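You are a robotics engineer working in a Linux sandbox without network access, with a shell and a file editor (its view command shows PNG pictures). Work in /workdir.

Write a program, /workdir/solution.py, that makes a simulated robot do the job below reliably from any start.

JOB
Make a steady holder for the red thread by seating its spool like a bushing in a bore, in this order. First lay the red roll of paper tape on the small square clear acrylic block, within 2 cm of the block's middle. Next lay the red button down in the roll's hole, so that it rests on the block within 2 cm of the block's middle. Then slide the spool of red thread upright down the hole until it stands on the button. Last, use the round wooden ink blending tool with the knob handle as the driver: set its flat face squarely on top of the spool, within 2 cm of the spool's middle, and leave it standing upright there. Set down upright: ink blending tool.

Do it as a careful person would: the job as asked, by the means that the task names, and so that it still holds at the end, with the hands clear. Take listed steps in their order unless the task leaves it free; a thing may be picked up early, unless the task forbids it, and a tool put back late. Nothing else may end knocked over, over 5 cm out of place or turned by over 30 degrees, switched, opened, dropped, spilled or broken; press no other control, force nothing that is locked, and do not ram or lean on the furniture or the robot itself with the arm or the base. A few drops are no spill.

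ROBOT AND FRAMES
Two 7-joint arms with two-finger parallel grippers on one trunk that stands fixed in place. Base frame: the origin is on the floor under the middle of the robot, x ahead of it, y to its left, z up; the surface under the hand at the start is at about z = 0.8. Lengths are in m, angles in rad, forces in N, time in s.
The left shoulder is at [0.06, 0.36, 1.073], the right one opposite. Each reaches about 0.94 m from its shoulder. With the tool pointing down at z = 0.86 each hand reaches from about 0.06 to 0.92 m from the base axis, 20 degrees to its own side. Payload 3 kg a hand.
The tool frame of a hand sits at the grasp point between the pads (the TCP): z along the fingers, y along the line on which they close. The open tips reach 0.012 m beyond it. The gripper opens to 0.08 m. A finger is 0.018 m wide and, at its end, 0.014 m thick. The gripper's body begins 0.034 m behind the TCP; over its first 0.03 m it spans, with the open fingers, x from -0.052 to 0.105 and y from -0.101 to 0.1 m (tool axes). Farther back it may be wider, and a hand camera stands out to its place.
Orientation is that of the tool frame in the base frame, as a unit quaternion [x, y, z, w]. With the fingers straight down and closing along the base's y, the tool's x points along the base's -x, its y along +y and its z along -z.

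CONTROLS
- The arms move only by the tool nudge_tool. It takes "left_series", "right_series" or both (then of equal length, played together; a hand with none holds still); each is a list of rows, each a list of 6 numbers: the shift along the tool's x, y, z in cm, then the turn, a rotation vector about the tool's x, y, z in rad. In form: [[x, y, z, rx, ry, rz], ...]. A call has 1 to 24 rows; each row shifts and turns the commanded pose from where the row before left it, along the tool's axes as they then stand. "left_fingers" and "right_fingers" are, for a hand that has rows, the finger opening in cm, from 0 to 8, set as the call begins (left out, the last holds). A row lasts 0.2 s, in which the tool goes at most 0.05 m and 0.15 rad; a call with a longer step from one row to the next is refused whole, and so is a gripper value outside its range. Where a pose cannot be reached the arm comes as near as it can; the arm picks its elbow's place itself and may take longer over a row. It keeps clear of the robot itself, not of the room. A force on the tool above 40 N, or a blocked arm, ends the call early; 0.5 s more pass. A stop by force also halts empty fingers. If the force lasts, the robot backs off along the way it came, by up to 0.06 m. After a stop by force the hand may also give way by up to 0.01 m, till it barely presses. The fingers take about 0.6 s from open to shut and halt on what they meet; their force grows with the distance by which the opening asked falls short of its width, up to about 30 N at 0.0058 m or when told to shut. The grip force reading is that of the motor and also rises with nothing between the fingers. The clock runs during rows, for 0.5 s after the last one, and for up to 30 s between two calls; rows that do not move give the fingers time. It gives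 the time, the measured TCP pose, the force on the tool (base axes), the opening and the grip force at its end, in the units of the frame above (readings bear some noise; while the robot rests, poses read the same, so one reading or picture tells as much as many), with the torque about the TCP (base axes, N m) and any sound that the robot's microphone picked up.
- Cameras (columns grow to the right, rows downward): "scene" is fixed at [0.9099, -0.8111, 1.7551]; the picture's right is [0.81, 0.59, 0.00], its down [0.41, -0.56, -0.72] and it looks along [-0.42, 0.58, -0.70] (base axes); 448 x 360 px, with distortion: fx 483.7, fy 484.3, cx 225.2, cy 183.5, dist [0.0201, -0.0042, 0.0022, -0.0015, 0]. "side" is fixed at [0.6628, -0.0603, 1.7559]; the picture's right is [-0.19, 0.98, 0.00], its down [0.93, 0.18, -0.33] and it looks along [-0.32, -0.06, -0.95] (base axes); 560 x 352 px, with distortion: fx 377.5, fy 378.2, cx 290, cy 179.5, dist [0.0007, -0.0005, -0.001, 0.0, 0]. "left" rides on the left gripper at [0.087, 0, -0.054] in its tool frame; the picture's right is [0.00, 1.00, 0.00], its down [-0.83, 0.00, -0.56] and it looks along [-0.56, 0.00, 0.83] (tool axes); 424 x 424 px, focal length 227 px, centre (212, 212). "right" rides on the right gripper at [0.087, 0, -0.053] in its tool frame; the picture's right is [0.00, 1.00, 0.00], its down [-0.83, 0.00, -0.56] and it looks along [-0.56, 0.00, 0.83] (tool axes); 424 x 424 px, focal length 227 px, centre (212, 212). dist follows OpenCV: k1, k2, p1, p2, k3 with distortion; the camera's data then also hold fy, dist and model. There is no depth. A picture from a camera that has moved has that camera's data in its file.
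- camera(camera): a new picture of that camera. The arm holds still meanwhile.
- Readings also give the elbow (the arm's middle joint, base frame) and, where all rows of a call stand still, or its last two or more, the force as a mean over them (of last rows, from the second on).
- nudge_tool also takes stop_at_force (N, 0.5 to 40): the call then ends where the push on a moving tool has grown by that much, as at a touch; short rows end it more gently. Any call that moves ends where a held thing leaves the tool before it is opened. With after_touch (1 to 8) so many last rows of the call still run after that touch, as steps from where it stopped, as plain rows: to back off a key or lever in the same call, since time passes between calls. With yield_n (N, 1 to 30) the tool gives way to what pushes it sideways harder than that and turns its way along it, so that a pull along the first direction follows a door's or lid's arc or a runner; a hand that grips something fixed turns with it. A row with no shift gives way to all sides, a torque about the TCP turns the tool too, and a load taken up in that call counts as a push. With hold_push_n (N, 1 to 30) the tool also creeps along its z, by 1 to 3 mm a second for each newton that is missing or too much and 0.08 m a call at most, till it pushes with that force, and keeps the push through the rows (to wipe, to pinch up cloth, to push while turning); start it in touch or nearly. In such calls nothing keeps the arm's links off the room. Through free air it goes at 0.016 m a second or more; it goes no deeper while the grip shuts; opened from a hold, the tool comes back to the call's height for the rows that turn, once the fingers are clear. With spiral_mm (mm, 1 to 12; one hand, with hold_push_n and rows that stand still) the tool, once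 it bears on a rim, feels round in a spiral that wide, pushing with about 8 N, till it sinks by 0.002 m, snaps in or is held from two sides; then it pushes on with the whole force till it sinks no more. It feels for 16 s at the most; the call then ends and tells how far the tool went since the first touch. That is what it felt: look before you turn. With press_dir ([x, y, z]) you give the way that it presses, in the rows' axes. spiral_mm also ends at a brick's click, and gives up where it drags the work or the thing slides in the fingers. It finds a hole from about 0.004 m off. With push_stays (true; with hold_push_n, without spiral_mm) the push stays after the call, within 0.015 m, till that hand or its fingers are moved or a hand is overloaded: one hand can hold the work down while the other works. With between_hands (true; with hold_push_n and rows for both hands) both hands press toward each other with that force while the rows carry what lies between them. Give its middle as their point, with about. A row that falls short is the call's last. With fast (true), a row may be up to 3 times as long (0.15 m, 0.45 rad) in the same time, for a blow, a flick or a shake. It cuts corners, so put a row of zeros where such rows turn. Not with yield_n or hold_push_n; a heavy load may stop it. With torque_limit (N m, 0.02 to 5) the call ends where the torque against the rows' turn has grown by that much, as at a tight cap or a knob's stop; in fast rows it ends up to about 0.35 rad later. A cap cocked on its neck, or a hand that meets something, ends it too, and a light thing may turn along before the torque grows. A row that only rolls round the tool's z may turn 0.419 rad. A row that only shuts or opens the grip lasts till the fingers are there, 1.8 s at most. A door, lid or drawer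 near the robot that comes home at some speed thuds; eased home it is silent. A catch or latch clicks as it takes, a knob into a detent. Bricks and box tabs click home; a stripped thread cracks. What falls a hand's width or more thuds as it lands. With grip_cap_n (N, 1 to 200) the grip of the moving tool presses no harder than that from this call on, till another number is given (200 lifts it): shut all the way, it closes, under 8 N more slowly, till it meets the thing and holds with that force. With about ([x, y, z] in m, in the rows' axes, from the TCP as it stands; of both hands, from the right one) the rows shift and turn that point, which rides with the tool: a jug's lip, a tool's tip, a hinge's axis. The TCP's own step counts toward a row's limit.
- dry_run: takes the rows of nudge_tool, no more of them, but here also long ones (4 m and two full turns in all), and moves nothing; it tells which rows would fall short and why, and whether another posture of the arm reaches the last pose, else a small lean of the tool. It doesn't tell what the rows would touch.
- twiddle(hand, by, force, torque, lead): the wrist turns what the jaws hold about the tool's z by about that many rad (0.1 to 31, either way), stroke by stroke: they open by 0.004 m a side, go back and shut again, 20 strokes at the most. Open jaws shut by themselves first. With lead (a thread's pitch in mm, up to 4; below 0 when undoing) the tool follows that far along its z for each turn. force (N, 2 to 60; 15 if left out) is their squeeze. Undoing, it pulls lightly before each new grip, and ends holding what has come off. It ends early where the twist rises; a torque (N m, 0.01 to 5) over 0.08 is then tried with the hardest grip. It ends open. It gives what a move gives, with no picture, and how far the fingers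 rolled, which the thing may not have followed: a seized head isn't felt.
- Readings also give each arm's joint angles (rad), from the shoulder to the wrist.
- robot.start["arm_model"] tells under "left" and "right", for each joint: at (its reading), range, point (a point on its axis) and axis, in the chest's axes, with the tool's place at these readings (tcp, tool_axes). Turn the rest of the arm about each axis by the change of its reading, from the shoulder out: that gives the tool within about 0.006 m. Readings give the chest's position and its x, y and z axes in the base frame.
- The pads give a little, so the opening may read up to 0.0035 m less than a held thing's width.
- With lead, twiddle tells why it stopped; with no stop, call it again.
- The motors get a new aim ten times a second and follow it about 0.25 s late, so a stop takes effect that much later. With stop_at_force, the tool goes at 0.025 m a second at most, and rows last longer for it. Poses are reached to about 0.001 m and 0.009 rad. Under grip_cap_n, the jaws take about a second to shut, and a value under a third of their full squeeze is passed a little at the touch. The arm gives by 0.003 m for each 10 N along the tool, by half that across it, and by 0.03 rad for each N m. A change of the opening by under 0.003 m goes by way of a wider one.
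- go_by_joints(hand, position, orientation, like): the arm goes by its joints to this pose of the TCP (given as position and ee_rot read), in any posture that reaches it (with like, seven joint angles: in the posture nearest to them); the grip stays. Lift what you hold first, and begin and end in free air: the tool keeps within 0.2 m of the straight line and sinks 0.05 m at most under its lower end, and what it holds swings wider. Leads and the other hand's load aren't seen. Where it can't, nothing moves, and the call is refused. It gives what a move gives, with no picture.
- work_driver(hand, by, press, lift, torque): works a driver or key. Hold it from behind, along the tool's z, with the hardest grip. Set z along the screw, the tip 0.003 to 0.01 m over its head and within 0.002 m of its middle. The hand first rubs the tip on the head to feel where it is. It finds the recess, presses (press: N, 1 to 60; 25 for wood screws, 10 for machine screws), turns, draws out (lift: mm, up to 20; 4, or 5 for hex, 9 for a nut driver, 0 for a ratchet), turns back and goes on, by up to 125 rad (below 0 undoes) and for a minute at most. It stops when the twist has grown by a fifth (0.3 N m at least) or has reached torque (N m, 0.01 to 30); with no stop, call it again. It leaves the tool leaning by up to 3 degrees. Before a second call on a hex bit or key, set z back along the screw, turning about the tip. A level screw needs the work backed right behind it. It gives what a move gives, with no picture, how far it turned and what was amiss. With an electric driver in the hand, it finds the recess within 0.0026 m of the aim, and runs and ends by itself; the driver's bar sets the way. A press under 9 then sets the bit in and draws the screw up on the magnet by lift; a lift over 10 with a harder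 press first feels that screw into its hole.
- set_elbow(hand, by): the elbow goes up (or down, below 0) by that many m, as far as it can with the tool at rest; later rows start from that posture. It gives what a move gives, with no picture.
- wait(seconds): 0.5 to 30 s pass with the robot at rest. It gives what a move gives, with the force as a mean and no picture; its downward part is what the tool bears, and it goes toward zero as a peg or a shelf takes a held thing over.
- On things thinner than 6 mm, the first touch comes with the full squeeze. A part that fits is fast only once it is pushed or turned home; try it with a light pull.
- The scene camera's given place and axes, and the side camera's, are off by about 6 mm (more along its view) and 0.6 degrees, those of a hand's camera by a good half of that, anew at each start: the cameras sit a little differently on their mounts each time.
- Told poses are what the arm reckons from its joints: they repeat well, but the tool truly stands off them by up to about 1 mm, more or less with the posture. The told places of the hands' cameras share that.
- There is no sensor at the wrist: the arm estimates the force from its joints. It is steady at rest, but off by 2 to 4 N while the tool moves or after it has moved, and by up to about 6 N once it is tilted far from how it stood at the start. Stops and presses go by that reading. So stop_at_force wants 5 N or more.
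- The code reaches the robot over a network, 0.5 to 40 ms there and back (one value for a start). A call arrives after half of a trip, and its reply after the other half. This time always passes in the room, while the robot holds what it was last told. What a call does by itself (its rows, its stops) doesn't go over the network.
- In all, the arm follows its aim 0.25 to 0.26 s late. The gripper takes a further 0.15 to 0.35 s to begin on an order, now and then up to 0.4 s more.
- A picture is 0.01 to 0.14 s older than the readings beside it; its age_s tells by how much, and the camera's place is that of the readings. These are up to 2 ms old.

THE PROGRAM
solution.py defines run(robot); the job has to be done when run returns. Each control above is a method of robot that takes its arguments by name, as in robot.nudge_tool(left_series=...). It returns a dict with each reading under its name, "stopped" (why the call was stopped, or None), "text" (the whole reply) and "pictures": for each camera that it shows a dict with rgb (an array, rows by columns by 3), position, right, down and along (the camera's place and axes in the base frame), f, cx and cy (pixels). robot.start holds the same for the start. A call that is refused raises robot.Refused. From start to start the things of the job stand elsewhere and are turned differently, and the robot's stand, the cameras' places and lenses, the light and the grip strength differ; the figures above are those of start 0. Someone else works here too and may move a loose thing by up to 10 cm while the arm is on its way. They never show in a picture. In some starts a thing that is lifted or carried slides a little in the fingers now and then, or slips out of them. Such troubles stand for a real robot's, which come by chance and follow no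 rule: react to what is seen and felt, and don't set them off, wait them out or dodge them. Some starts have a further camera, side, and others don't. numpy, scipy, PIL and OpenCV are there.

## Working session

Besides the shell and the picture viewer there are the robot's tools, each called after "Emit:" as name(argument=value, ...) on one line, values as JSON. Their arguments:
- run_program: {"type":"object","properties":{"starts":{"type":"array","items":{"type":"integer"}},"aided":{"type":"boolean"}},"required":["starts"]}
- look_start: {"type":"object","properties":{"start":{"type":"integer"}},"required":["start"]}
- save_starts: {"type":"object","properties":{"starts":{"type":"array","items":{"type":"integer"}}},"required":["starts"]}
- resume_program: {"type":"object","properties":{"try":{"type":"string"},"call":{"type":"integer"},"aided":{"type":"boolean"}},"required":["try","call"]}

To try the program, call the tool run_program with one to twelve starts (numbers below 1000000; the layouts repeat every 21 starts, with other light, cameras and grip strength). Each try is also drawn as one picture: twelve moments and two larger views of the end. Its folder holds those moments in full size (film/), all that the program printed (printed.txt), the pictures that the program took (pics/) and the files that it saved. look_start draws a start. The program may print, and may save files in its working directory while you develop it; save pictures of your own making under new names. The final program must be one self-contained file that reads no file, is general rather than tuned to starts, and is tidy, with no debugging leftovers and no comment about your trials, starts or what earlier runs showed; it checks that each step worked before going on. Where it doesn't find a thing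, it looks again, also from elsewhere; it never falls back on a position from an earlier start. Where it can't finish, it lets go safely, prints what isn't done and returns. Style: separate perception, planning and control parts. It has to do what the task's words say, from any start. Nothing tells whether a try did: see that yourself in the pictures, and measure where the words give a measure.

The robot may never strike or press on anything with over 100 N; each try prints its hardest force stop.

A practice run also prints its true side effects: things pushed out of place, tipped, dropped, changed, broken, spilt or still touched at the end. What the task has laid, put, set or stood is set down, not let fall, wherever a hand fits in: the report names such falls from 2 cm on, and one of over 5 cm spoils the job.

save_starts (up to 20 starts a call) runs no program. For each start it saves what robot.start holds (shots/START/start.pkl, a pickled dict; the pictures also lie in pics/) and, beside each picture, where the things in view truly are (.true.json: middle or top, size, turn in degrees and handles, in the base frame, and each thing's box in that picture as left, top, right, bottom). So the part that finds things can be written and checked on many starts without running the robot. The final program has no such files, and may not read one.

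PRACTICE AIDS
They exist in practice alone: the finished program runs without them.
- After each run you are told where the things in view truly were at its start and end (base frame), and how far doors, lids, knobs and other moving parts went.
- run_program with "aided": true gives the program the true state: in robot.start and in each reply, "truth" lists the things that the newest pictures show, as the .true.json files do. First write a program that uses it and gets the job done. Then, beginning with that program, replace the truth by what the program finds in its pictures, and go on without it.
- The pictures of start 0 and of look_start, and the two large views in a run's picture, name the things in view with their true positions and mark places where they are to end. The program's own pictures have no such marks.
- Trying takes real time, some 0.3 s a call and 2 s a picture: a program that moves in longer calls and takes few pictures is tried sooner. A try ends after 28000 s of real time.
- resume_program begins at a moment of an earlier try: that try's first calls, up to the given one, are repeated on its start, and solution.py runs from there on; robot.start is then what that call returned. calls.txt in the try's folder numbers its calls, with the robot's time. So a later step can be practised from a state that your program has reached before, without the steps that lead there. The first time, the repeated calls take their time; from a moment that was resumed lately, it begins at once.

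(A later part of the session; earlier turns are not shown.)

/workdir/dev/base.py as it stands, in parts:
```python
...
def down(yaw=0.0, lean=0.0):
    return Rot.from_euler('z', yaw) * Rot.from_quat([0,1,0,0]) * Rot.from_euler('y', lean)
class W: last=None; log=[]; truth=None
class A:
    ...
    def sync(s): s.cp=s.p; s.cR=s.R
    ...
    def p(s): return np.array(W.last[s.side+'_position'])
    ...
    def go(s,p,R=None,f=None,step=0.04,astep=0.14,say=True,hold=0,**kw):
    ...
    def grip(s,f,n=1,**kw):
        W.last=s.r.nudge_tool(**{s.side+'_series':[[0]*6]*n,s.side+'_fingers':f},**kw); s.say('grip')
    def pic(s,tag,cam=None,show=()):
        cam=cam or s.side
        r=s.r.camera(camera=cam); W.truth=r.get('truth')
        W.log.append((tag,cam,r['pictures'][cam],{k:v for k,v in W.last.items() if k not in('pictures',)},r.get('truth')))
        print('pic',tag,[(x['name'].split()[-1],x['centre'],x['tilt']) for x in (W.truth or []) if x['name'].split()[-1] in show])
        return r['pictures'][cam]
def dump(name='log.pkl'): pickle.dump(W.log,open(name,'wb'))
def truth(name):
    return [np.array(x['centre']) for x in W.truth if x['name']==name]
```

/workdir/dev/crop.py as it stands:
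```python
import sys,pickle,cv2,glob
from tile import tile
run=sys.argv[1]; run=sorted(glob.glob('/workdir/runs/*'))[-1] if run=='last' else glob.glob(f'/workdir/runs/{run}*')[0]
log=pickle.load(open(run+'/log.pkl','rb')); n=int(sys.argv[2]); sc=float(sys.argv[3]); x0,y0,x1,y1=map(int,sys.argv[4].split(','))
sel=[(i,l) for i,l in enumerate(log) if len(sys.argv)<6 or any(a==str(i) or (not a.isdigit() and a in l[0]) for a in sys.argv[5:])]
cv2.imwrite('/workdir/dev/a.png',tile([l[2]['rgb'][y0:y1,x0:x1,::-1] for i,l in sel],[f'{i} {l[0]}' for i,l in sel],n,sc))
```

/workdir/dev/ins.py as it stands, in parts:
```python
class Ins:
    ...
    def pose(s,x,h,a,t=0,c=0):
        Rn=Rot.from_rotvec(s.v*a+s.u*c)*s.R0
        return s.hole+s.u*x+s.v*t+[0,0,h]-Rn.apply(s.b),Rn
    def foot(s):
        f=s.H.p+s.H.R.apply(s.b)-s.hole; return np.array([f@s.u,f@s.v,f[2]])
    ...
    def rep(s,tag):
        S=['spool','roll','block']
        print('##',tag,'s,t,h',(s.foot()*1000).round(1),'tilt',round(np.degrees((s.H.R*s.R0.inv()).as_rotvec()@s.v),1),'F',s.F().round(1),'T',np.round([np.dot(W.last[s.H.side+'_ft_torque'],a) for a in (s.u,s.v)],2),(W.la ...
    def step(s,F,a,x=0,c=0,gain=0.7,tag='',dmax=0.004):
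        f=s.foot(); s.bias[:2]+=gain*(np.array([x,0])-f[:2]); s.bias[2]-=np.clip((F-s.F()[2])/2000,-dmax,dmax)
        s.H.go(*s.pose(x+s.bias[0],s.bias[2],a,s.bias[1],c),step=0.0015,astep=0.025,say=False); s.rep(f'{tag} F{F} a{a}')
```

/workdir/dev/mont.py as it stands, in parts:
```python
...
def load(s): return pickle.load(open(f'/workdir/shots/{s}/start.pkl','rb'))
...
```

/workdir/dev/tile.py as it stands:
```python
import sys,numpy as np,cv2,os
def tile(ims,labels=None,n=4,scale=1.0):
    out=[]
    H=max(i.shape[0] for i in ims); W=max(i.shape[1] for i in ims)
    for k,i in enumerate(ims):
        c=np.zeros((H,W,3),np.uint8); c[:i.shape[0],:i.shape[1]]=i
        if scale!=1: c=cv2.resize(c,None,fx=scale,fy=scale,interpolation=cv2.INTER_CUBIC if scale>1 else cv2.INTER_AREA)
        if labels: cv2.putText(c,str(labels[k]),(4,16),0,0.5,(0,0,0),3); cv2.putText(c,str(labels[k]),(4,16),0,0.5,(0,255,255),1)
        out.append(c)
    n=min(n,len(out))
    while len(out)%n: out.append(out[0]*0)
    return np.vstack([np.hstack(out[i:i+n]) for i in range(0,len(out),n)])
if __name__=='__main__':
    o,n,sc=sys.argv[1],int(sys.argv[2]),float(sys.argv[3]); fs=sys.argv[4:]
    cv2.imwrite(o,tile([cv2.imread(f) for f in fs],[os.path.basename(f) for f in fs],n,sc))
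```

View /workdir/dev/a.png

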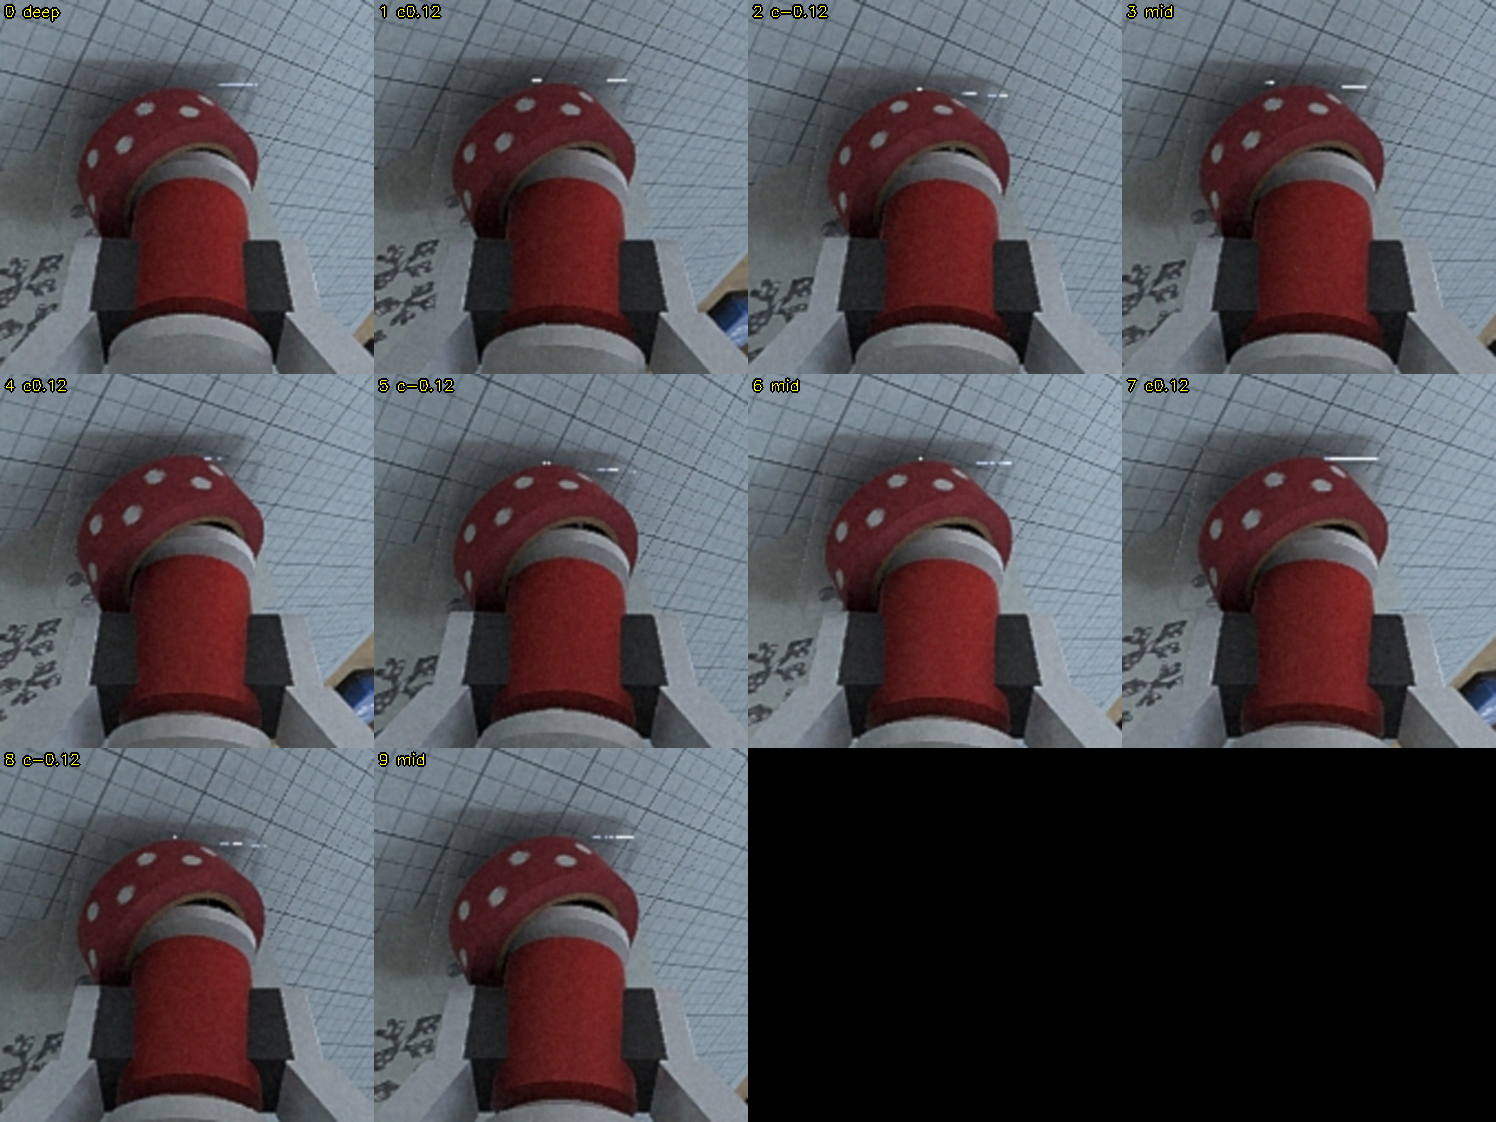

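```bash
cd /workdir; sed -n 1,200p runs/013_start0/calls.txt | tail -50 | tr '\n' ';'; echo; python3 - <<'E'
import pickle,glob
for f in sorted(glob.glob('runs/*/log.pkl')):
    L=pickle.load(open(f,'rb'))
    out=[]
    for l in L:
        for x in (l[4] or []):
            if x['name']=='thread spool':
                from scipy.spatial.transform import Rotation as Rot
                import numpy as np
                side='right'
                q=Rot.from_quat(l[3][side+'_ee_rot']); a=q.apply([-1,0,0])
                out.append((l[0],x['yaw'],round(float(np.degrees(np.arctan2(a[1],a[0]))),1),l[3]['right_width'],x['centre'][2]))
    if f<'runs/009': print(f,out)
E
```

```text
42 43.0 s camera;43 43.9 s nudge_tool;44 44.6 s nudge_tool;45 45.3 s nudge_tool;46 46.0 s nudge_tool;47 46.7 s nudge_tool;48 48.2 s nudge_tool;49 50.5 s nudge_tool;50 51.5 s nudge_tool;51 52.6 s nudge_tool;52 53.7 s nudge_tool;53 54.8 s nudge_tool;54 55.9 s nudge_tool;55 57.0 s nudge_tool;56 57.9 s nudge_tool;57 58.6 s nudge_tool;58 58.6 s camera;59 60.1 s nudge_tool;60 61.4 s nudge_tool;61 63.1 s nudge_tool;62 64.1 s nudge_tool;63 65.4 s nudge_tool;64 65.4 s camera;65 66.5 s nudge_tool;66 67.6 s nudge_tool;67 68.7 s nudge_tool;68 69.8 s nudge_tool;69 70.9 s nudge_tool;70 72.0 s nudge_tool;71 72.9 s nudge_tool;72 72.9 s camera;73 73.6 s nudge_tool;74 74.9 s nudge_tool;75 76.4 s nudge_tool;76 77.7 s nudge_tool;77 78.5 s nudge_tool;78 78.6 s camera;79 79.3 s nudge_tool;80 80.4 s nudge_tool;81 81.9 s nudge_tool;82 83.2 s nudge_tool;83 84.0 s nudge_tool;84 84.0 s camera;85 84.7 s nudge_tool;86 85.8 s nudge_tool;87 87.3 s nudge_tool;88 88.6 s nudge_tool;89 91.3 s nudge_tool;90 92.2 s nudge_tool;91 92.2 s camera;
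runs/005_start0/log.pkl [('roll_pre', 37.0, 0.0, 0.06, 0.821), ('roll_in', 37.0, 0.0, 0.0413, 0.821), ('roll_over', 37.0, 0.0, 0.0413, 0.821), ('roll_down', 37.0, 0.0, 0.0413, 0.821), ('roll_left', 37.0, 0.0, 0.0602, 0.821), ('btn_pre', 37.0, 0.0, 0.0362, 0.821), ('btn_in', 37.0, 0.0, 0.0203, 0.821), ('btn_over', 37.0, 0.0, 0.0203, 0.821), ('btn_down', 37.0, 0.0, 0.0203, 0.821), ('btn_left', 37.0, 0.0, 0.0302, 0.821), ('sp_pre', 37.0, 51.6, 0.0503, 0.821), ('sp_in', 38.0, 51.6, 0.016, 0.823), ('sp_over', 4.0, 17.1, 0.016, 0.891), ('sp_near', 4.0, 17.1, 0.016, 0.855), ('sp_down', 4.0, 17.1, 0.016, 0.85)]
runs/006_start0/log.pkl [('tilt', 4.0, 16.9, 0.016, 0.858), ('dip', 4.0, 16.9, 0.016, 0.851), ('tow', 4.0, 16.9, 0.016, 0.85), ('sink', 4.0, 16.9, 0.016, 0.85), ('up', 4.0, 17.5, 0.016, 0.85), ('home', 4.0, 17.5, 0.016, 0.851), ('play0.006,0', 4.0, 17.0, 0.016, 0.851), ('play-0.002,0', 4.0, 17.0, 0.016, 0.851), ('play0.002,0', 4.0, 17.0, 0.016, 0.851), ('play0.002,0.004', 4.0, 16.9, 0.016, 0.851), ('play0.002,-0.004', 4.0, 17.0, 0.016, 0.851), ('play0.002,0', 4.0, 16.9, 0.016, 0.851), ('out', 4.0, 16.9, 0.016, 0.859)]
runs/007_start0/log.pkl [('near', 4.0, 17.1, 0.016, 0.851), ('spiral', 3.0, 16.2, 0.016, 0.85), ('twist', 4.0, 17.1, 0.016, 0.85), ('twist', 5.0, 17.2, 0.016, 0.849), ('out', 4.0, 17.2, 0.016, 0.857)]
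runs/008_start0/log.pkl [('r', 37.0, -0.1, 0.06, 0.821), ('b', 37.0, -0.1, 0.0355, 0.821), ('s', 37.0, 36.0, 0.035, 0.821), ('t', 37.0, 36.0, 0.035, 0.821), ('t', 37.0, 36.0, 0.035, 0.821)]
```

```bash
cd /workdir; cat > dev/e14.py <<'E'
def run(robot):
    R=A(robot,'right'); R0=down(0.3); S=['spool','roll']
    J=Ins(R,[0,0,0.0126],[0.6603,-0.0595,0.8715]); J.R0=R0
    R.go(*J.pose(0,0.004,0),step=0.005,say=False); J.bias[2]=0.004; J.rep('over')
    for F in (8,16,24,32,35): J.step(F,0)
    for d in (0.026,0.034,0.042):
        z=J.bias[2]; k=d/0.017
        R.go(*J.pose(J.bias[0]*(1+k*0.7),z-d,0,J.bias[1]*(1+k*0.7)),step=0.05,say=False); J.rep(f'stroke {d}'); print(W.last['stopped'])
        R.pic('s',show=S)
        import re
        if float(re.search(r'at (\d+) N',W.last['stopped'] or 'at 0 N').group(1))>80: break
        J.bias[2]=J.foot()[2]; J.bias[:2]=0
        R.go(*J.pose(0,J.bias[2],0),step=0.005,say=False)
        for F in (16,28,34): J.step(F,0,dmax=0.007)
    R.sync()
    R.go(R.p+[0,0,0.03],R0); R.pic('end',show=S)
    dump()
E
cat dev/base.py dev/ins.py dev/e14.py > solution.py
```

```text
(no output)
```

Emit:
resume_program(try="013_start0", call=64, aided=true)

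```text
start 0: the program ran to its end; ended at 89 s after 26 calls; force stops 3, the hardest at 42 N; side effects: none; picture: runs/016_start0/film.png
truly, at the start (base frame, m): red paper tape roll middle [0.353, -0.225, 0.807], turned -166.0 degrees; small acrylic block middle [0.662, -0.058, 0.809], turned -75.0 degrees; button middle [0.532, -0.38, 0.802], turned 92.0 degrees; thread spool middle [0.443, 0.155, 0.821], turned 37.0 degrees; ink blending tool middle [0.366, 0.137, 0.832], turned 111.0 degrees; large acrylic block middle [0.605, 0.225, 0.806], turned -82.0 degrees; cream note card middle [0.705, 0.225, 0.8], turned -87.0 degrees; white background card middle [0.62, 0.35, 0.8], turned -94.0 degrees; blue ink pad lid middle [0.805, 0.225, 0.812], turned -95.0 degrees; blue ink pad middle [0.805, 0.225, 0.807], turned -95.0 degrees; button middle [0.505, -0.25, 0.802], turned -90.0 degrees; noel stamp middle [0.785, 0.32, 0.813], turned -100.0 degrees; teal sparkle pen middle [0.577, -0.415, 0.806], turned 92.0 degrees; fine-tip glue bottle middle [0.505, -0.45, 0.812], turned -90.0 degrees; glue nozzle middle [0.545, -0.45, 0.812], turned -90.0 degrees; silver sparkle pen middle [0.614, -0.418, 0.806], turned 95.0 degrees
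truly, at the end (base frame, m): red paper tape roll middle [0.655, -0.062, 0.822], turned -166.0 degrees; small acrylic block middle [0.662, -0.057, 0.809], turned -75.0 degrees; thread spool middle [0.655, -0.062, 0.85], turned 5.0 degrees; ink blending tool middle [0.366, 0.137, 0.832], turned 111.0 degrees; medium silver snowflake middle [0.677, -0.047, 0.804], turned -88.0 degrees; white card panel middle [0.718, -0.054, 0.804], turned -129.0 degrees; grid paper pad middle [0.724, -0.061, 0.802], turned -90.0 degrees; small silver snowflake middle [0.719, -0.017, 0.804], turned -67.0 degrees; large silver snowflake middle [0.734, -0.083, 0.804], turned -33.0 degrees; practice card middle [0.856, -0.193, 0.816], turned -100.0 degrees; aqua snowflake middle [0.832, -0.228, 0.817], turned -77.0 degrees; scratched cutting plate middle [0.851, -0.208, 0.814], turned -96.0 degrees; button middle [0.505, -0.25, 0.802], turned -90.0 degrees; frosted base plate middle [0.852, -0.212, 0.807], turned -97.0 degrees; yellow plastic shim middle [0.858, -0.209, 0.812], turned -93.0 degrees; art brush middle [0.565, 0.57, 0.805], turned -88.0 degrees
6 -0.3 -0.9] tilt 1.2 F [ 0.9 -1.6 31.1] T [ 0.14 -0.29]  [('roll', [0.66, -0.062, 0.821], 1), ('block', [0.662, -0.058, 0.809], 1), ('spool', [0.66, -0.062, 0.849], 1)]
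## stroke 0.034 s,t,h [-3.   0.4 -0.2] tilt 1.1 F [-0.5 -1.8  6.4] T [ 0.22 -0.14] stopped in row 1 (right hand): the force on the to [('roll', [0.66, -0.062, 0.822], 0), ('block', [0.662, -0.058, 0.809], 0), ('spool', [0.66, -0.062, 0.85], 1)]
stopped in row 1 (right hand): the force on the tool passed its limit at 40 N (the readings are from after the stop); the commanded pose is now the measured one
pic s [('roll', [0.66, -0.062, 0.822], 0), ('spool', [0.66, -0.062, 0.85], 1)]
##  F16 a0 s,t,h [-0.8 -0.2 -0.5] tilt 0.5 F [-1.9 -0.6 13.5] T [ 0.09 -0.1 ]  [('roll', [0.658, -0.062, 0.821], 0), ('block', [0.662, -0.058, 0.809], 0), ('spool', [0.658, -0.062, 0.85], 1)]
##  F28 a0 s,t,h [-1.1 -0.3 -0.7] tilt 0.7 F [ 1.3 -0.2 25.7] T [ 0.12 -0.2 ]  [('roll', [0.658, -0.062, 0.821], 0), ('block', [0.662, -0.058, 0.809], 1), ('spool', [0.658, -0.062, 0.849], 1)]
##  F34 a0 s,t,h [-1.3 -0.3 -0.8] tilt 0.8 F [ 2.1  0.1 32.2] T [ 0.25 -0.18]  [('roll', [0.659, -0.062, 0.821], 0), ('block', [0.662, -0.058, 0.809], 1), ('spool', [0.658, -0.062, 0.849], 1)]
## stroke 0.042 s,t,h [-3.   0.4 -0.2] tilt 0.7 F [ 0.5 -1.8  7.8] T [ 0.17 -0.05] stopped in row 1 (right hand): the force on the to [('roll', [0.659, -0.062, 0.822], 0), ('block', [0.662, -0.058, 0.809], 0), ('spool', [0.659, -0.062, 0.85], 0)]
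stopped in row 1 (right hand): the force on the tool passed its limit at 42 N (the readings are from after the stop); the commanded pose is now the measured one
pic s [('roll', [0.659, -0.062, 0.822], 0), ('spool', [0.659, -0.062, 0.85], 0)]
##  F16 a0 s,t,h [-1.1 -0.2 -0.6] tilt 0.6 F [ 0.1 -1.1 14.2] T [ 0.18 -0.04]  [('roll', [0.657, -0.062, 0.821], 0), ('block', [0.662, -0.058, 0.809], 1), ('spool', [0.657, -0.062, 0.849], 1)]
##  F28 a0 s,t,h [-1.4 -0.3 -0.7] tilt 0.8 F [ 2.3 -0.6 25.9] T [ 0.21 -0.1 ]  [('roll', [0.657, -0.062, 0.821], 0), ('block', [0.662, -0.058, 0.809], 1), ('spool', [0.657, -0.062, 0.849], 1)]
##  F34 a0 s,t,h [-1.6 -0.5 -0.8] tilt 0.9 F [ 3.  -0.7 32.4] T [ 0.24 -0.11]  [('roll', [0.657, -0.061, 0.821], 0), ('block', [0.662, -0.057, 0.809], 1), ('spool', [0.657, -0.061, 0.849], 1)]
go t 89.1 p [ 0.658 -0.06   0.896] err [ -3.5  -1.4 -17.3] [0.0025 0.0105 0.0009] F [0.3, 1.3, 0.6] w 0.0 0.0 stop 
pic end [('roll', [0.655, -0.062, 0.822], 0), ('spool', [0.655, -0.062, 0.85], 0)]
```

```bash
cd /workdir; d=$(ls -d runs/* | tail -1); cat $d/printed.txt | cut -c1-250; python3 dev/crop.py last 4 2.5 140,130,290,280
```

```text
## over s,t,h [-0.5  0.1  4.6] tilt -0.1 F [-1.  -1.5  0.2] T [ 0.1  -0.06]  [('roll', [0.66, -0.06, 0.822], 0), ('block', [0.662, -0.059, 0.809], 0), ('spool', [0.66, -0.06, 0.85], 2)]
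##  F8 a0 s,t,h [-1.   0.1  0.5] tilt -0.1 F [-1.2 -2.1  1.1] T [ 0.16 -0.13]  [('roll', [0.66, -0.06, 0.822], 0), ('block', [0.662, -0.059, 0.809], 0), ('spool', [0.66, -0.06, 0.85], 2)]
##  F16 a0 s,t,h [-0.3  0.2 -0.4] tilt 0.4 F [-2.2 -1.2  7.5] T [ 0.15 -0.06]  [('roll', [0.66, -0.06, 0.821], 0), ('block', [0.662, -0.059, 0.809], 0), ('spool', [0.659, -0.06, 0.85], 1)]
##  F24 a0 s,t,h [-0.8  0.1 -0.7] tilt 0.5 F [-0.2 -0.2 12.9] T [ 0.16 -0.03]  [('roll', [0.66, -0.06, 0.821], 0), ('block', [0.662, -0.058, 0.809], 0), ('spool', [0.66, -0.06, 0.85], 1)]
##  F32 a0 s,t,h [-0.8 -0.1 -0.9] tilt 0.7 F [ 0.3 -0.4 18.8] T [ 0.19 -0.06]  [('roll', [0.66, -0.06, 0.821], 0), ('block', [0.662, -0.058, 0.809], 0), ('spool', [0.66, -0.06, 0.849], 1)]
##  F35 a0 s,t,h [-1.1 -0.2 -0.8] tilt 0.8 F [ 1.  -0.5 23.7] T [ 0.23 -0.08]  [('roll', [0.66, -0.059, 0.821], 0), ('block', [0.662, -0.058, 0.809], 1), ('spool', [0.66, -0.059, 0.849], 1)]
## stroke 0.026 s,t,h [-2.8  0.4 -0.3] tilt 0.8 F [-0.3 -2.   4.7] T [ 0.23 -0.15] stopped in row 1 (right hand): the force on the to [('roll', [0.66, -0.059, 0.822], 0), ('block', [0.662, -0.058, 0.809], 0), ('spool', [0.66, -0.059, 0.85], 1)]
stopped in row 1 (right hand): the force on the tool passed its limit at 42 N (the readings are from after the stop); the commanded pose is now the measured one
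pic s [('roll', [0.66, -0.059, 0.822], 0), ('spool', [0.66, -0.059, 0.85], 1)]
##  F16 a0 s,t,h [-0.9 -0.5 -0.5] tilt 0.7 F [-1.3 -1.  11.6] T [ 0.14 -0.08]  [('roll', [0.659, -0.062, 0.821], 0), ('block', [0.662, -0.058, 0.809], 0), ('spool', [0.659, -0.062, 0.85], 1)]
##  F28 a0 s,t,h [-1.5 -0.4 -0.8] tilt 0.8 F [ 1.8 -1.4 23.8] T [ 0.16 -0.25]  [('roll', [0.66, -0.062, 0.821], 0), ('block', [0.662, -0.058, 0.809], 1), ('spool', [0.66, -0.062, 0.849], 1)]
##  F34 a0 s,t,h [-1.6 -0.3 -0.9] tilt 1.2 F [ 0.9 -1.6 31.1] T [ 0.14 -0.29]  [('roll', [0.66, -0.062, 0.821], 1), ('block', [0.662, -0.058, 0.809], 1), ('spool', [0.66, -0.062, 0.849], 1)]
## stroke 0.034 s,t,h [-3.   0.4 -0.2] tilt 1.1 F [-0.5 -1.8  6.4] T [ 0.22 -0.14] stopped in row 1 (right hand): the force on the to [('roll', [0.66, -0.062, 0.822], 0), ('block', [0.662, -0.058, 0.809], 0), ('spool', [0.66, -0.062, 0.85], 1)]
stopped in row 1 (right hand): the force on the tool passed its limit at 40 N (the readings are from after the stop); the commanded pose is now the measured one
pic s [('roll', [0.66, -0.062, 0.822], 0), ('spool', [0.66, -0.062, 0.85], 1)]
##  F16 a0 s,t,h [-0.8 -0.2 -0.5] tilt 0.5 F [-1.9 -0.6 13.5] T [ 0.09 -0.1 ]  [('roll', [0.658, -0.062, 0.821], 0), ('block', [0.662, -0.058, 0.809], 0), ('spool', [0.658, -0.062, 0.85], 1)]
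##  F28 a0 s,t,h [-1.1 -0.3 -0.7] tilt 0.7 F [ 1.3 -0.2 25.7] T [ 0.12 -0.2 ]  [('roll', [0.658, -0.062, 0.821], 0), ('block', [0.662, -0.058, 0.809], 1), ('spool', [0.658, -0.062, 0.849], 1)]
##  F34 a0 s,t,h [-1.3 -0.3 -0.8] tilt 0.8 F [ 2.1  0.1 32.2] T [ 0.25 -0.18]  [('roll', [0.659, -0.062, 0.821], 0), ('block', [0.662, -0.058, 0.809], 1), ('spool', [0.658, -0.062, 0.849], 1)]
## stroke 0.042 s,t,h [-3.   0.4 -0.2] tilt 0.7 F [ 0.5 -1.8  7.8] T [ 0.17 -0.05] stopped in row 1 (right hand): the force on the to [('roll', [0.659, -0.062, 0.822], 0), ('block', [0.662, -0.058, 0.809], 0), ('spool', [0.659, -0.062, 0.85], 0)]
stopped in row 1 (right hand): the force on the tool passed its limit at 42 N (the readings are from after the stop); the commanded pose is now the measured one
pic s [('roll', [0.659, -0.062, 0.822], 0), ('spool', [0.659, -0.062, 0.85], 0)]
##  F16 a0 s,t,h [-1.1 -0.2 -0.6] tilt 0.6 F [ 0.1 -1.1 14.2] T [ 0.18 -0.04]  [('roll', [0.657, -0.062, 0.821], 0), ('block', [0.662, -0.058, 0.809], 1), ('spool', [0.657, -0.062, 0.849], 1)]
##  F28 a0 s,t,h [-1.4 -0.3 -0.7] tilt 0.8 F [ 2.3 -0.6 25.9] T [ 0.21 -0.1 ]  [('roll', [0.657, -0.062, 0.821], 0), ('block', [0.662, -0.058, 0.809], 1), ('spool', [0.657, -0.062, 0.849], 1)]
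##  F34 a0 s,t,h [-1.6 -0.5 -0.8] tilt 0.9 F [ 3.  -0.7 32.4] T [ 0.24 -0.11]  [('roll', [0.657, -0.061, 0.821], 0), ('block', [0.662, -0.057, 0.809], 1), ('spool', [0.657, -0.061, 0.849], 1)]
go t 89.1 p [ 0.658 -0.06   0.896] err [ -3.5  -1.4 -17.3] [0.0025 0.0105 0.0009] F [0.3, 1.3, 0.6] w 0.0 0.0 stop 
pic end [('roll', [0.655, -0.062, 0.822], 0), ('spool', [0.655, -0.062, 0.85], 0)]
```

```bash
cd /workdir; cat > dev/e15.py <<'E'
import re
def peak():
    m=re.search(r'at (\d+) N',W.last['stopped'] or ''); return float(m.group(1)) if m else 0
def run(robot):
    R=A(robot,'right'); R0=down(0.3); S=['spool','roll']
    top=np.array([0.660,-0.060,0.8715+0.0126-0.0005])
    for v in (0.03,0.05,0.07,0.09,0.11,0.13,0.15,0.18,0.21):
        R.go(top+[0,0,0.02],R0,say=False)
        R.go(top-[0,0,0.025],R0,step=v*0.2,say=False)
        f=peak(); print('v',v,'peak',f,'p',R.p,[(x['name'].split()[-1],x['centre'],x['tilt']) for x in W.last['truth'] if x['name'].split()[-1] in S][:3])
        R.sync(); R.go(R.p+[0,0,0.02],say=False); R.pic(f'v{v}',show=S)
        c=truth('thread spool')[0]; top[:2]=c[:2]; top[2]=c[2]+0.0215+0.0126
        if f>75: break
    dump()
E
cat dev/base.py dev/ins.py dev/e15.py > solution.py
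```

```text
(no output)
```

Emit:
resume_program(try="013_start0", call=64, aided=true)

```text
start 0: the program ran to its end; ended at 92 s after 36 calls; force stops 9, the hardest at 48 N; side effects: none; picture: runs/017_start0/film.png
truly, at the start (base frame, m): red paper tape roll middle [0.353, -0.225, 0.807], turned -166.0 degrees; small acrylic block middle [0.662, -0.058, 0.809], turned -75.0 degrees; button middle [0.532, -0.38, 0.802], turned 92.0 degrees; thread spool middle [0.443, 0.155, 0.821], turned 37.0 degrees; ink blending tool middle [0.366, 0.137, 0.832], turned 111.0 degrees; large acrylic block middle [0.605, 0.225, 0.806], turned -82.0 degrees; cream note card middle [0.705, 0.225, 0.8], turned -87.0 degrees; white background card middle [0.62, 0.35, 0.8], turned -94.0 degrees; blue ink pad lid middle [0.805, 0.225, 0.812], turned -95.0 degrees; blue ink pad middle [0.805, 0.225, 0.807], turned -95.0 degrees; button middle [0.505, -0.25, 0.802], turned -90.0 degrees; noel stamp middle [0.785, 0.32, 0.813], turned -100.0 degrees; teal sparkle pen middle [0.577, -0.415, 0.806], turned 92.0 degrees; fine-tip glue bottle middle [0.505, -0.45, 0.812], turned -90.0 degrees; glue nozzle middle [0.545, -0.45, 0.812], turned -90.0 degrees; silver sparkle pen middle [0.614, -0.418, 0.806], turned 95.0 degrees
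truly, at the end (base frame, m): red paper tape roll middle [0.67, -0.048, 0.822], turned -166.0 degrees; small acrylic block middle [0.664, -0.057, 0.809], turned -75.0 degrees; thread spool middle [0.67, -0.048, 0.85], turned 5.0 degrees; ink blending tool middle [0.366, 0.137, 0.832], turned 111.0 degrees; medium silver snowflake middle [0.678, -0.047, 0.804], turned -88.0 degrees; white card panel middle [0.72, -0.054, 0.804], turned -129.0 degrees; small silver snowflake middle [0.72, -0.017, 0.804], turned -67.0 degrees; grid paper pad middle [0.724, -0.061, 0.802], turned -90.0 degrees; large silver snowflake middle [0.736, -0.083, 0.804], turned -33.0 degrees; practice card middle [0.856, -0.193, 0.816], turned -100.0 degrees; scratched cutting plate middle [0.851, -0.208, 0.814], turned -96.0 degrees; aqua snowflake middle [0.832, -0.228, 0.817], turned -77.0 degrees; frosted base plate middle [0.852, -0.212, 0.807], turned -97.0 degrees; yellow plastic shim middle [0.858, -0.209, 0.812], turned -93.0 degrees; button middle [0.505, -0.25, 0.802], turned -90.0 degrees; art brush middle [0.565, 0.57, 0.805], turned -88.0 degrees
v 0.03 peak 44.0 p [ 0.6634 -0.0587  0.8838] [('roll', [0.661, -0.059, 0.822], 0), ('spool', [0.661, -0.059, 0.85], 1)]
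pic v0.03 [('roll', [0.659, -0.054, 0.822], 0), ('spool', [0.659, -0.054, 0.85], 0)]
v 0.05 peak 47.0 p [ 0.6606 -0.0535  0.8839] [('roll', [0.661, -0.053, 0.822], 0), ('spool', [0.661, -0.053, 0.85], 1)]
pic v0.05 [('roll', [0.662, -0.053, 0.822], 0), ('spool', [0.662, -0.053, 0.85], 0)]
v 0.07 peak 47.0 p [ 0.6658 -0.052   0.8837] [('roll', [0.663, -0.052, 0.822], 0), ('spool', [0.663, -0.052, 0.85], 0)]
pic v0.07 [('roll', [0.663, -0.052, 0.822], 0), ('spool', [0.663, -0.052, 0.85], 0)]
v 0.09 peak 48.0 p [ 0.6642 -0.0495  0.8841] [('roll', [0.664, -0.051, 0.822], 0), ('spool', [0.664, -0.051, 0.85], 0)]
pic v0.09 [('roll', [0.665, -0.051, 0.822], 0), ('spool', [0.665, -0.051, 0.85], 0)]
v 0.11 peak 46.0 p [ 0.6683 -0.0496  0.8838] [('roll', [0.666, -0.05, 0.822], 0), ('spool', [0.666, -0.05, 0.85], 0)]
pic v0.11 [('roll', [0.666, -0.05, 0.822], 0), ('spool', [0.666, -0.05, 0.85], 0)]
v 0.13 peak 40.0 p [ 0.6654 -0.0507  0.8836] [('roll', [0.666, -0.05, 0.822], 0), ('spool', [0.666, -0.05, 0.85], 0)]
pic v0.13 [('roll', [0.666, -0.05, 0.822], 0), ('spool', [0.666, -0.05, 0.85], 0)]
v 0.15 peak 40.0 p [ 0.6661 -0.0498  0.8839] [('roll', [0.667, -0.05, 0.822], 0), ('spool', [0.667, -0.05, 0.85], 0)]
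pic v0.15 [('roll', [0.666, -0.05, 0.822], 0), ('spool', [0.666, -0.05, 0.85], 0)]
v 0.18 peak 46.0 p [ 0.6706 -0.049   0.8839] [('roll', [0.669, -0.049, 0.822], 0), ('spool', [0.668, -0.049, 0.85], 0)]
pic v0.18 [('roll', [0.668, -0.049, 0.822], 0), ('spool', [0.668, -0.049, 0.85], 0)]
v 0.21 peak 48.0 p [ 0.6711 -0.0476  0.8838] [('roll', [0.67, -0.048, 0.822], 0), ('spool', [0.67, -0.048, 0.85], 0)]
pic v0.21 [('roll', [0.67, -0.048, 0.822], 0), ('spool', [0.67, -0.048, 0.85], 0)]
```

```bash
cd /workdir; cat dev/e6.py; cut -c1-200 runs/008_start0/printed.txt | grep -v '^go' | head -70; python3 -c "import mujoco" 2>&1 | tail -1
```

```text
def run(robot):
    R=A(robot,'right'); L=A(robot,'left')
    roll=truth('red paper tape roll')[0]; sp=truth('thread spool')[0]; tl=truth('ink blending tool')[0]; btn=truth('button')[0]
    at=lambda c,z:[c[0],c[1],z]
    def widths(H,c,z,yaws,op,name):
        for y in yaws:
            H.go(at(c,z),down(y),say=False); H.grip(0,grip_cap_n=10); w1=W.last[H.side+'_width']
            t=[(x['centre'],x['yaw'],x['tilt']) for x in W.last['truth'] if x['name']==name][:1]
            H.grip(0,grip_cap_n=200); print('##',name,z,round(np.degrees(y)),w1,W.last[H.side+'_width'],t); H.grip(op)
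    L.go([0.45,0.45,1.05],down(),say=False)
    R.go(at(roll,0.88),down(),f=6); R.pic('r'); widths(R,roll,0.816,np.radians([0,6,12,18,24,30,36,42]),6,'red paper tape roll'); R.go(at(roll,0.9))
    R.go(at(btn,0.9),down(),f=3.5); R.pic('b'); R.go(at(btn,0.82)); widths(R,btn,0.8136,np.radians([0,9,18,27,36]),3.5,'button'); R.go(at(btn,0.95)); R.go([0.45,-0.4,1.0])
    L.go(at(sp,0.92),down(0.3),f=5); L.pic('s'); widths(L,sp,0.847,np.radians([20,26,32,38,44,50,56]),5,'thread spool')
    for z in (0.838,0.828,0.824,0.818): widths(L,sp,z,np.radians([56]),5,'thread spool')
    L.go(at(sp,0.92)); L.go(at(tl,0.92),down(-1.2)); L.pic('t')
    for z in (0.872,0.866,0.860,0.854,0.848,0.842,0.836): widths(L,tl,z,[-1.2],5,'ink blending tool')
    L.pic('t')
    dump()
pic r []
grip t 8.2 p [ 0.3531 -0.2251  0.8157] err None None F [0.1, 2.0, 1.2] w 0.0415 9.6 stop 
grip t 9.5 p [ 0.3531 -0.2251  0.8157] err None None F [0.3, 1.9, 1.1] w 0.041 28.0 stop 
## red paper tape roll 0.816 0 0.0415 0.041 [([0.353, -0.225, 0.808], -166.0, 0)]
grip t 10.6 p [ 0.3531 -0.2251  0.8157] err None None F [0.2, 2.0, 1.2] w 0.06 0.0 stop 
grip t 13.4 p [ 0.3531 -0.2251  0.8157] err None None F [-0.4, 1.1, 1.9] w 0.041 8.8 stop 
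grip t 14.1 p [ 0.3531 -0.2251  0.8157] err None None F [-0.5, 1.0, 2.0] w 0.0405 29.5 stop 
## red paper tape roll 0.816 6 0.041 0.0405 [([0.353, -0.225, 0.808], -166.0, 0)]
grip t 15.2 p [ 0.3531 -0.2251  0.8157] err None None F [-0.2, 1.0, 1.8] w 0.0595 0.0 stop 
grip t 18.4 p [ 0.3531 -0.2251  0.8156] err None None F [0.2, 0.6, 2.3] w 0.04 9.7 stop 
grip t 19.6 p [ 0.3531 -0.2251  0.8156] err None None F [0.2, 0.7, 2.3] w 0.0395 28.2 stop 
## red paper tape roll 0.816 12 0.04 0.0395 [([0.353, -0.225, 0.808], -166.0, 0)]
grip t 20.8 p [ 0.3531 -0.2251  0.8157] err None None F [0.2, 0.6, 2.1] w 0.0595 0.1 stop 
grip t 23.8 p [ 0.3531 -0.225   0.8156] err None None F [0.2, 0.8, 1.9] w 0.0405 8.7 stop 
grip t 25.0 p [ 0.3531 -0.225   0.8156] err None None F [0.1, 0.8, 1.8] w 0.04 28.5 stop 
## red paper tape roll 0.816 18 0.0405 0.04 [([0.353, -0.225, 0.808], -166.0, 0)]
grip t 26.1 p [ 0.3531 -0.225   0.8156] err None None F [0.1, 0.7, 1.9] w 0.06 0.0 stop 
grip t 29.1 p [ 0.3531 -0.225   0.8156] err None None F [-0.2, 2.0, 0.2] w 0.0413 8.9 stop 
grip t 30.3 p [ 0.3531 -0.225   0.8156] err None None F [-0.1, 2.1, 0.2] w 0.0408 29.0 stop 
## red paper tape roll 0.816 24 0.0413 0.0408 [([0.353, -0.225, 0.807], -166.0, 0)]
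grip t 31.4 p [ 0.3531 -0.225   0.8156] err None None F [0.0, 1.9, 0.1] w 0.0597 0.0 stop 
grip t 34.4 p [ 0.3531 -0.225   0.8155] err None None F [0.1, 1.9, 0.9] w 0.0415 9.5 stop 
grip t 35.6 p [ 0.3531 -0.225   0.8155] err None None F [0.5, 2.0, 0.8] w 0.0413 28.6 stop 
## red paper tape roll 0.816 30 0.0415 0.0413 [([0.353, -0.225, 0.808], -166.0, 0)]
grip t 36.7 p [ 0.3531 -0.225   0.8156] err None None F [0.5, 1.9, 0.9] w 0.0602 0.0 stop 
grip t 39.7 p [ 0.3532 -0.2251  0.8155] err None None F [-1.0, 1.6, 0.7] w 0.0415 9.2 stop 
grip t 40.9 p [ 0.3532 -0.2251  0.8155] err None None F [-1.2, 1.6, 0.8] w 0.041 28.5 stop 
## red paper tape roll 0.816 36 0.0415 0.041 [([0.353, -0.225, 0.808], -166.0, 0)]
grip t 42.0 p [ 0.3532 -0.2251  0.8155] err None None F [-1.3, 1.7, 0.6] w 0.06 0.0 stop 
grip t 45.1 p [ 0.3532 -0.2251  0.8154] err None None F [-1.5, 2.6, 1.2] w 0.041 8.8 stop 
grip t 46.3 p [ 0.3532 -0.2252  0.8154] err None None F [-1.5, 2.5, 0.9] w 0.0405 28.7 stop 
## red paper tape roll 0.816 42 0.041 0.0405 [([0.353, -0.225, 0.808], -166.0, 0)]
grip t 47.2 p [ 0.3532 -0.2252  0.8155] err None None F [-1.2, 2.6, 1.0] w 0.0595 0.1 stop 
pic b []
grip t 54.8 p [ 0.5322 -0.3798  0.8131] err None None F [-0.4, 2.0, 2.1] w 0.0 0.0 stop 
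grip t 55.5 p [ 0.5322 -0.3798  0.8131] err None None F [-0.4, 2.0, 2.2] w 0.0 0.0 stop 
## button 0.8136 0 0.0 0.0 [([0.537, -0.325, 0.802], 86.0, 0)]
grip t 56.6 p [ 0.5322 -0.3798  0.8131] err None None F [-0.4, 1.9, 2.0] w 0.035 0.1 stop 
grip t 60.2 p [ 0.5322 -0.3799  0.8132] err None None F [0.7, 1.9, 0.7] w 0.0 6.3 stop 
grip t 60.9 p [ 0.5322 -0.3799  0.8131] err None None F [0.5, 1.9, 0.9] w 0.0 5.2 stop 
## button 0.8136 9 0.0 0.0 [([0.537, -0.325, 0.802], 86.0, 0)]
grip t 62.0 p [ 0.5322 -0.3799  0.8132] err None None F [0.7, 2.0, 0.8] w 0.035 0.0 stop 
grip t 65.6 p [ 0.5322 -0.3799  0.8132] err None None F [0.1, 1.3, 0.7] w 0.0 5.6 stop 
grip t 66.3 p [ 0.5322 -0.38    0.8132] err None None F [0.1, 1.5, 0.6] w 0.0 5.7 stop 
## button 0.8136 18 0.0 0.0 [([0.537, -0.325, 0.802], 86.0, 0)]
grip t 67.6 p [ 0.5322 -0.3799  0.8132] err None None F [0.0, 1.5, 0.8] w 0.035 0.0 stop 
grip t 71.2 p [ 0.5322 -0.3799  0.8132] err None None F [0.3, 1.8, 0.6] w 0.0 6.1 stop 
grip t 71.9 p [ 0.5322 -0.3799  0.8133] err None None F [0.3, 2.0, 0.6] w 0.0 5.7 stop 
## button 0.8136 27 0.0 0.0 [([0.537, -0.325, 0.802], 86.0, 0)]
grip t 73.0 p [ 0.5322 -0.3799  0.8133] err None None F [0.4, 2.1, 0.5] w 0.035 0.0 stop 
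grip t 77.0 p [ 0.5323 -0.3795  0.8133] err None None F [0.5, 2.1, 0.0] w 0.0 5.6 stop 
grip t 77.7 p [ 0.5323 -0.3795  0.8133] err None None F [0.7, 2.0, 0.0] w 0.0 5.3 stop 
## button 0.8136 36 0.0 0.0 [([0.537, -0.325, 0.802], 86.0, 0)]
grip t 79.0 p [ 0.5323 -0.3795  0.8133] err None None F [0.7, 2.1, 0.0] w 0.035 0.1 stop 
pic s []
grip t 87.9 p [0.4437 0.1552 0.8473] err None None F [1.1, 0.6, 0.5] w 0.0272 8.0 stop 
grip t 89.1 p [0.4438 0.1552 0.8473] err None None F [1.1, 0.6, 0.5] w 0.0267 28.5 stop 
## thread spool 0.847 20 0.0272 0.0267 [([0.443, 0.155, 0.822], 37.0, 0)]
grip t 90.2 p [0.4438 0.1552 0.8473] err None None F [0.9, 0.8, 0.6] w 0.0498 0.1 stop 
grip t 94.4 p [0.4438 0.1551 0.8474] err None None F [-1.0, 1.0, -0.6] w 0.0272 9.2 stop 
grip t 95.6 p [0.4438 0.1551 0.8474] err None None F [-1.2, 1.0, -1.0] w 0.027 28.4 stop 
## thread spool 0.847 26 0.0272 0.027 [([0.443, 0.155, 0.822], 37.0, 0)]
grip t 96.7 p [0.4438 0.1552 0.8474] err None None F [-1.4, 1.2, -0.7] w 0.05 0.0 stop 
grip t 99.9 p [0.4434 0.155  0.8474] err None None F [0.5, -0.2, 0.0] w 0.0272 8.8 stop 
grip t 101.1 p [0.4434 0.155  0.8474] err None None F [0.6, -0.1, 0.0] w 0.027 28.6 stop 
## thread spool 0.847 32 0.0272 0.027 [([0.443, 0.155, 0.822], 37.0, 0)]
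grip t 102.2 p [0.4434 0.155  0.8474] err None None F [0.5, -0.1, -0.2] w 0.05 0.0 stop 
grip t 105.4 p [0.4432 0.1549 0.8474] err None None F [-0.4, -0.2, -0.9] w 0.0272 8.2 stop 
grip t 106.6 p [0.4432 0.1548 0.8474] err None None F [-0.5, -0.2, -0.9] w 0.0267 28.2 stop 
## thread spool 0.847 38 0.0272 0.0267 [([0.443, 0.155, 0.822], 37.0, 0)]
```

```bash
cd /workdir; cat > dev/e16.py <<'E'
def run(robot):
    R=A(robot,'right'); R0=down(0.3); S=['spool','roll']
    def touch(xy,z,tag):
        R.go([xy[0],xy[1],z+0.0126+0.004],R0,say=False,step=0.02); out=[]
        for d in (0.001,0.003,0.005):
            R.go([xy[0],xy[1],z+0.0126-d],R0,step=0.0015,say=False,hold=1); out.append((round(R.p[2],4),W.last['right_contact_force'][2]))
        print('##',tag,out); R.go([xy[0],xy[1],z+0.0126+0.006],R0,say=False,step=0.002)
    c=np.array([0.660,-0.060]); m=np.array([0.60,-0.10])
    touch(c,0.8715,'spool on rim')
    R.grip(4.5); R.go([*c,0.872],step=0.01,say=False); R.grip(0); R.go([*c,0.91],step=0.01,say=False)
    R.go([*m,0.91],say=False); R.go([*m,0.85],say=False); R.go([*m,0.840],step=0.002,stop_at_force=5); R.sync(); R.grip(4.5); R.go([*m,0.9],say=False); R.grip(0); R.pic('x',show=S)
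    sp=truth('thread spool')[0]
    touch(sp[:2],sp[2]+0.0215,'spool on mat')
    R.go([*m,0.9],say=False); m2=m+[0.0,0.035]; R.go([*m2,0.9],say=False); touch(m2,sp[2]-0.0215,'mat'); R.go([*m2,0.9],say=False)
    R.go([*c,0.9],say=False); R.pic('y',show=S); c=truth('red paper tape roll')[0][:2]
    touch(c+[0.008,0],0.829,'roll')
    R.pic('z',show=S)
    for hd in (14,32):
        Rh=down(np.radians(hd)); y=Rh.apply([0,1,0])[:2]
        for dep in (0.0015,0.004,0.009):
            c=truth('red paper tape roll')[0][:2]; q=c+y*0.015
            R.go([*q,0.85],Rh,f=1.7,say=False,hold=2); R.go([*q,0.829+0.0126-dep],Rh,step=0.003,say=False)
            R.grip(0,grip_cap_n=10); w1=W.last['right_width']; R.grip(0,grip_cap_n=200)
            print('## wall',hd,dep,R.p,w1,W.last['right_width']); R.pic('w',show=S); R.grip(1.7); R.go([*q,0.85],Rh,say=False); R.pic('u',show=S)
    dump()
E
cat dev/base.py dev/ins.py dev/e16.py > solution.py
```

```text
(no output)
```

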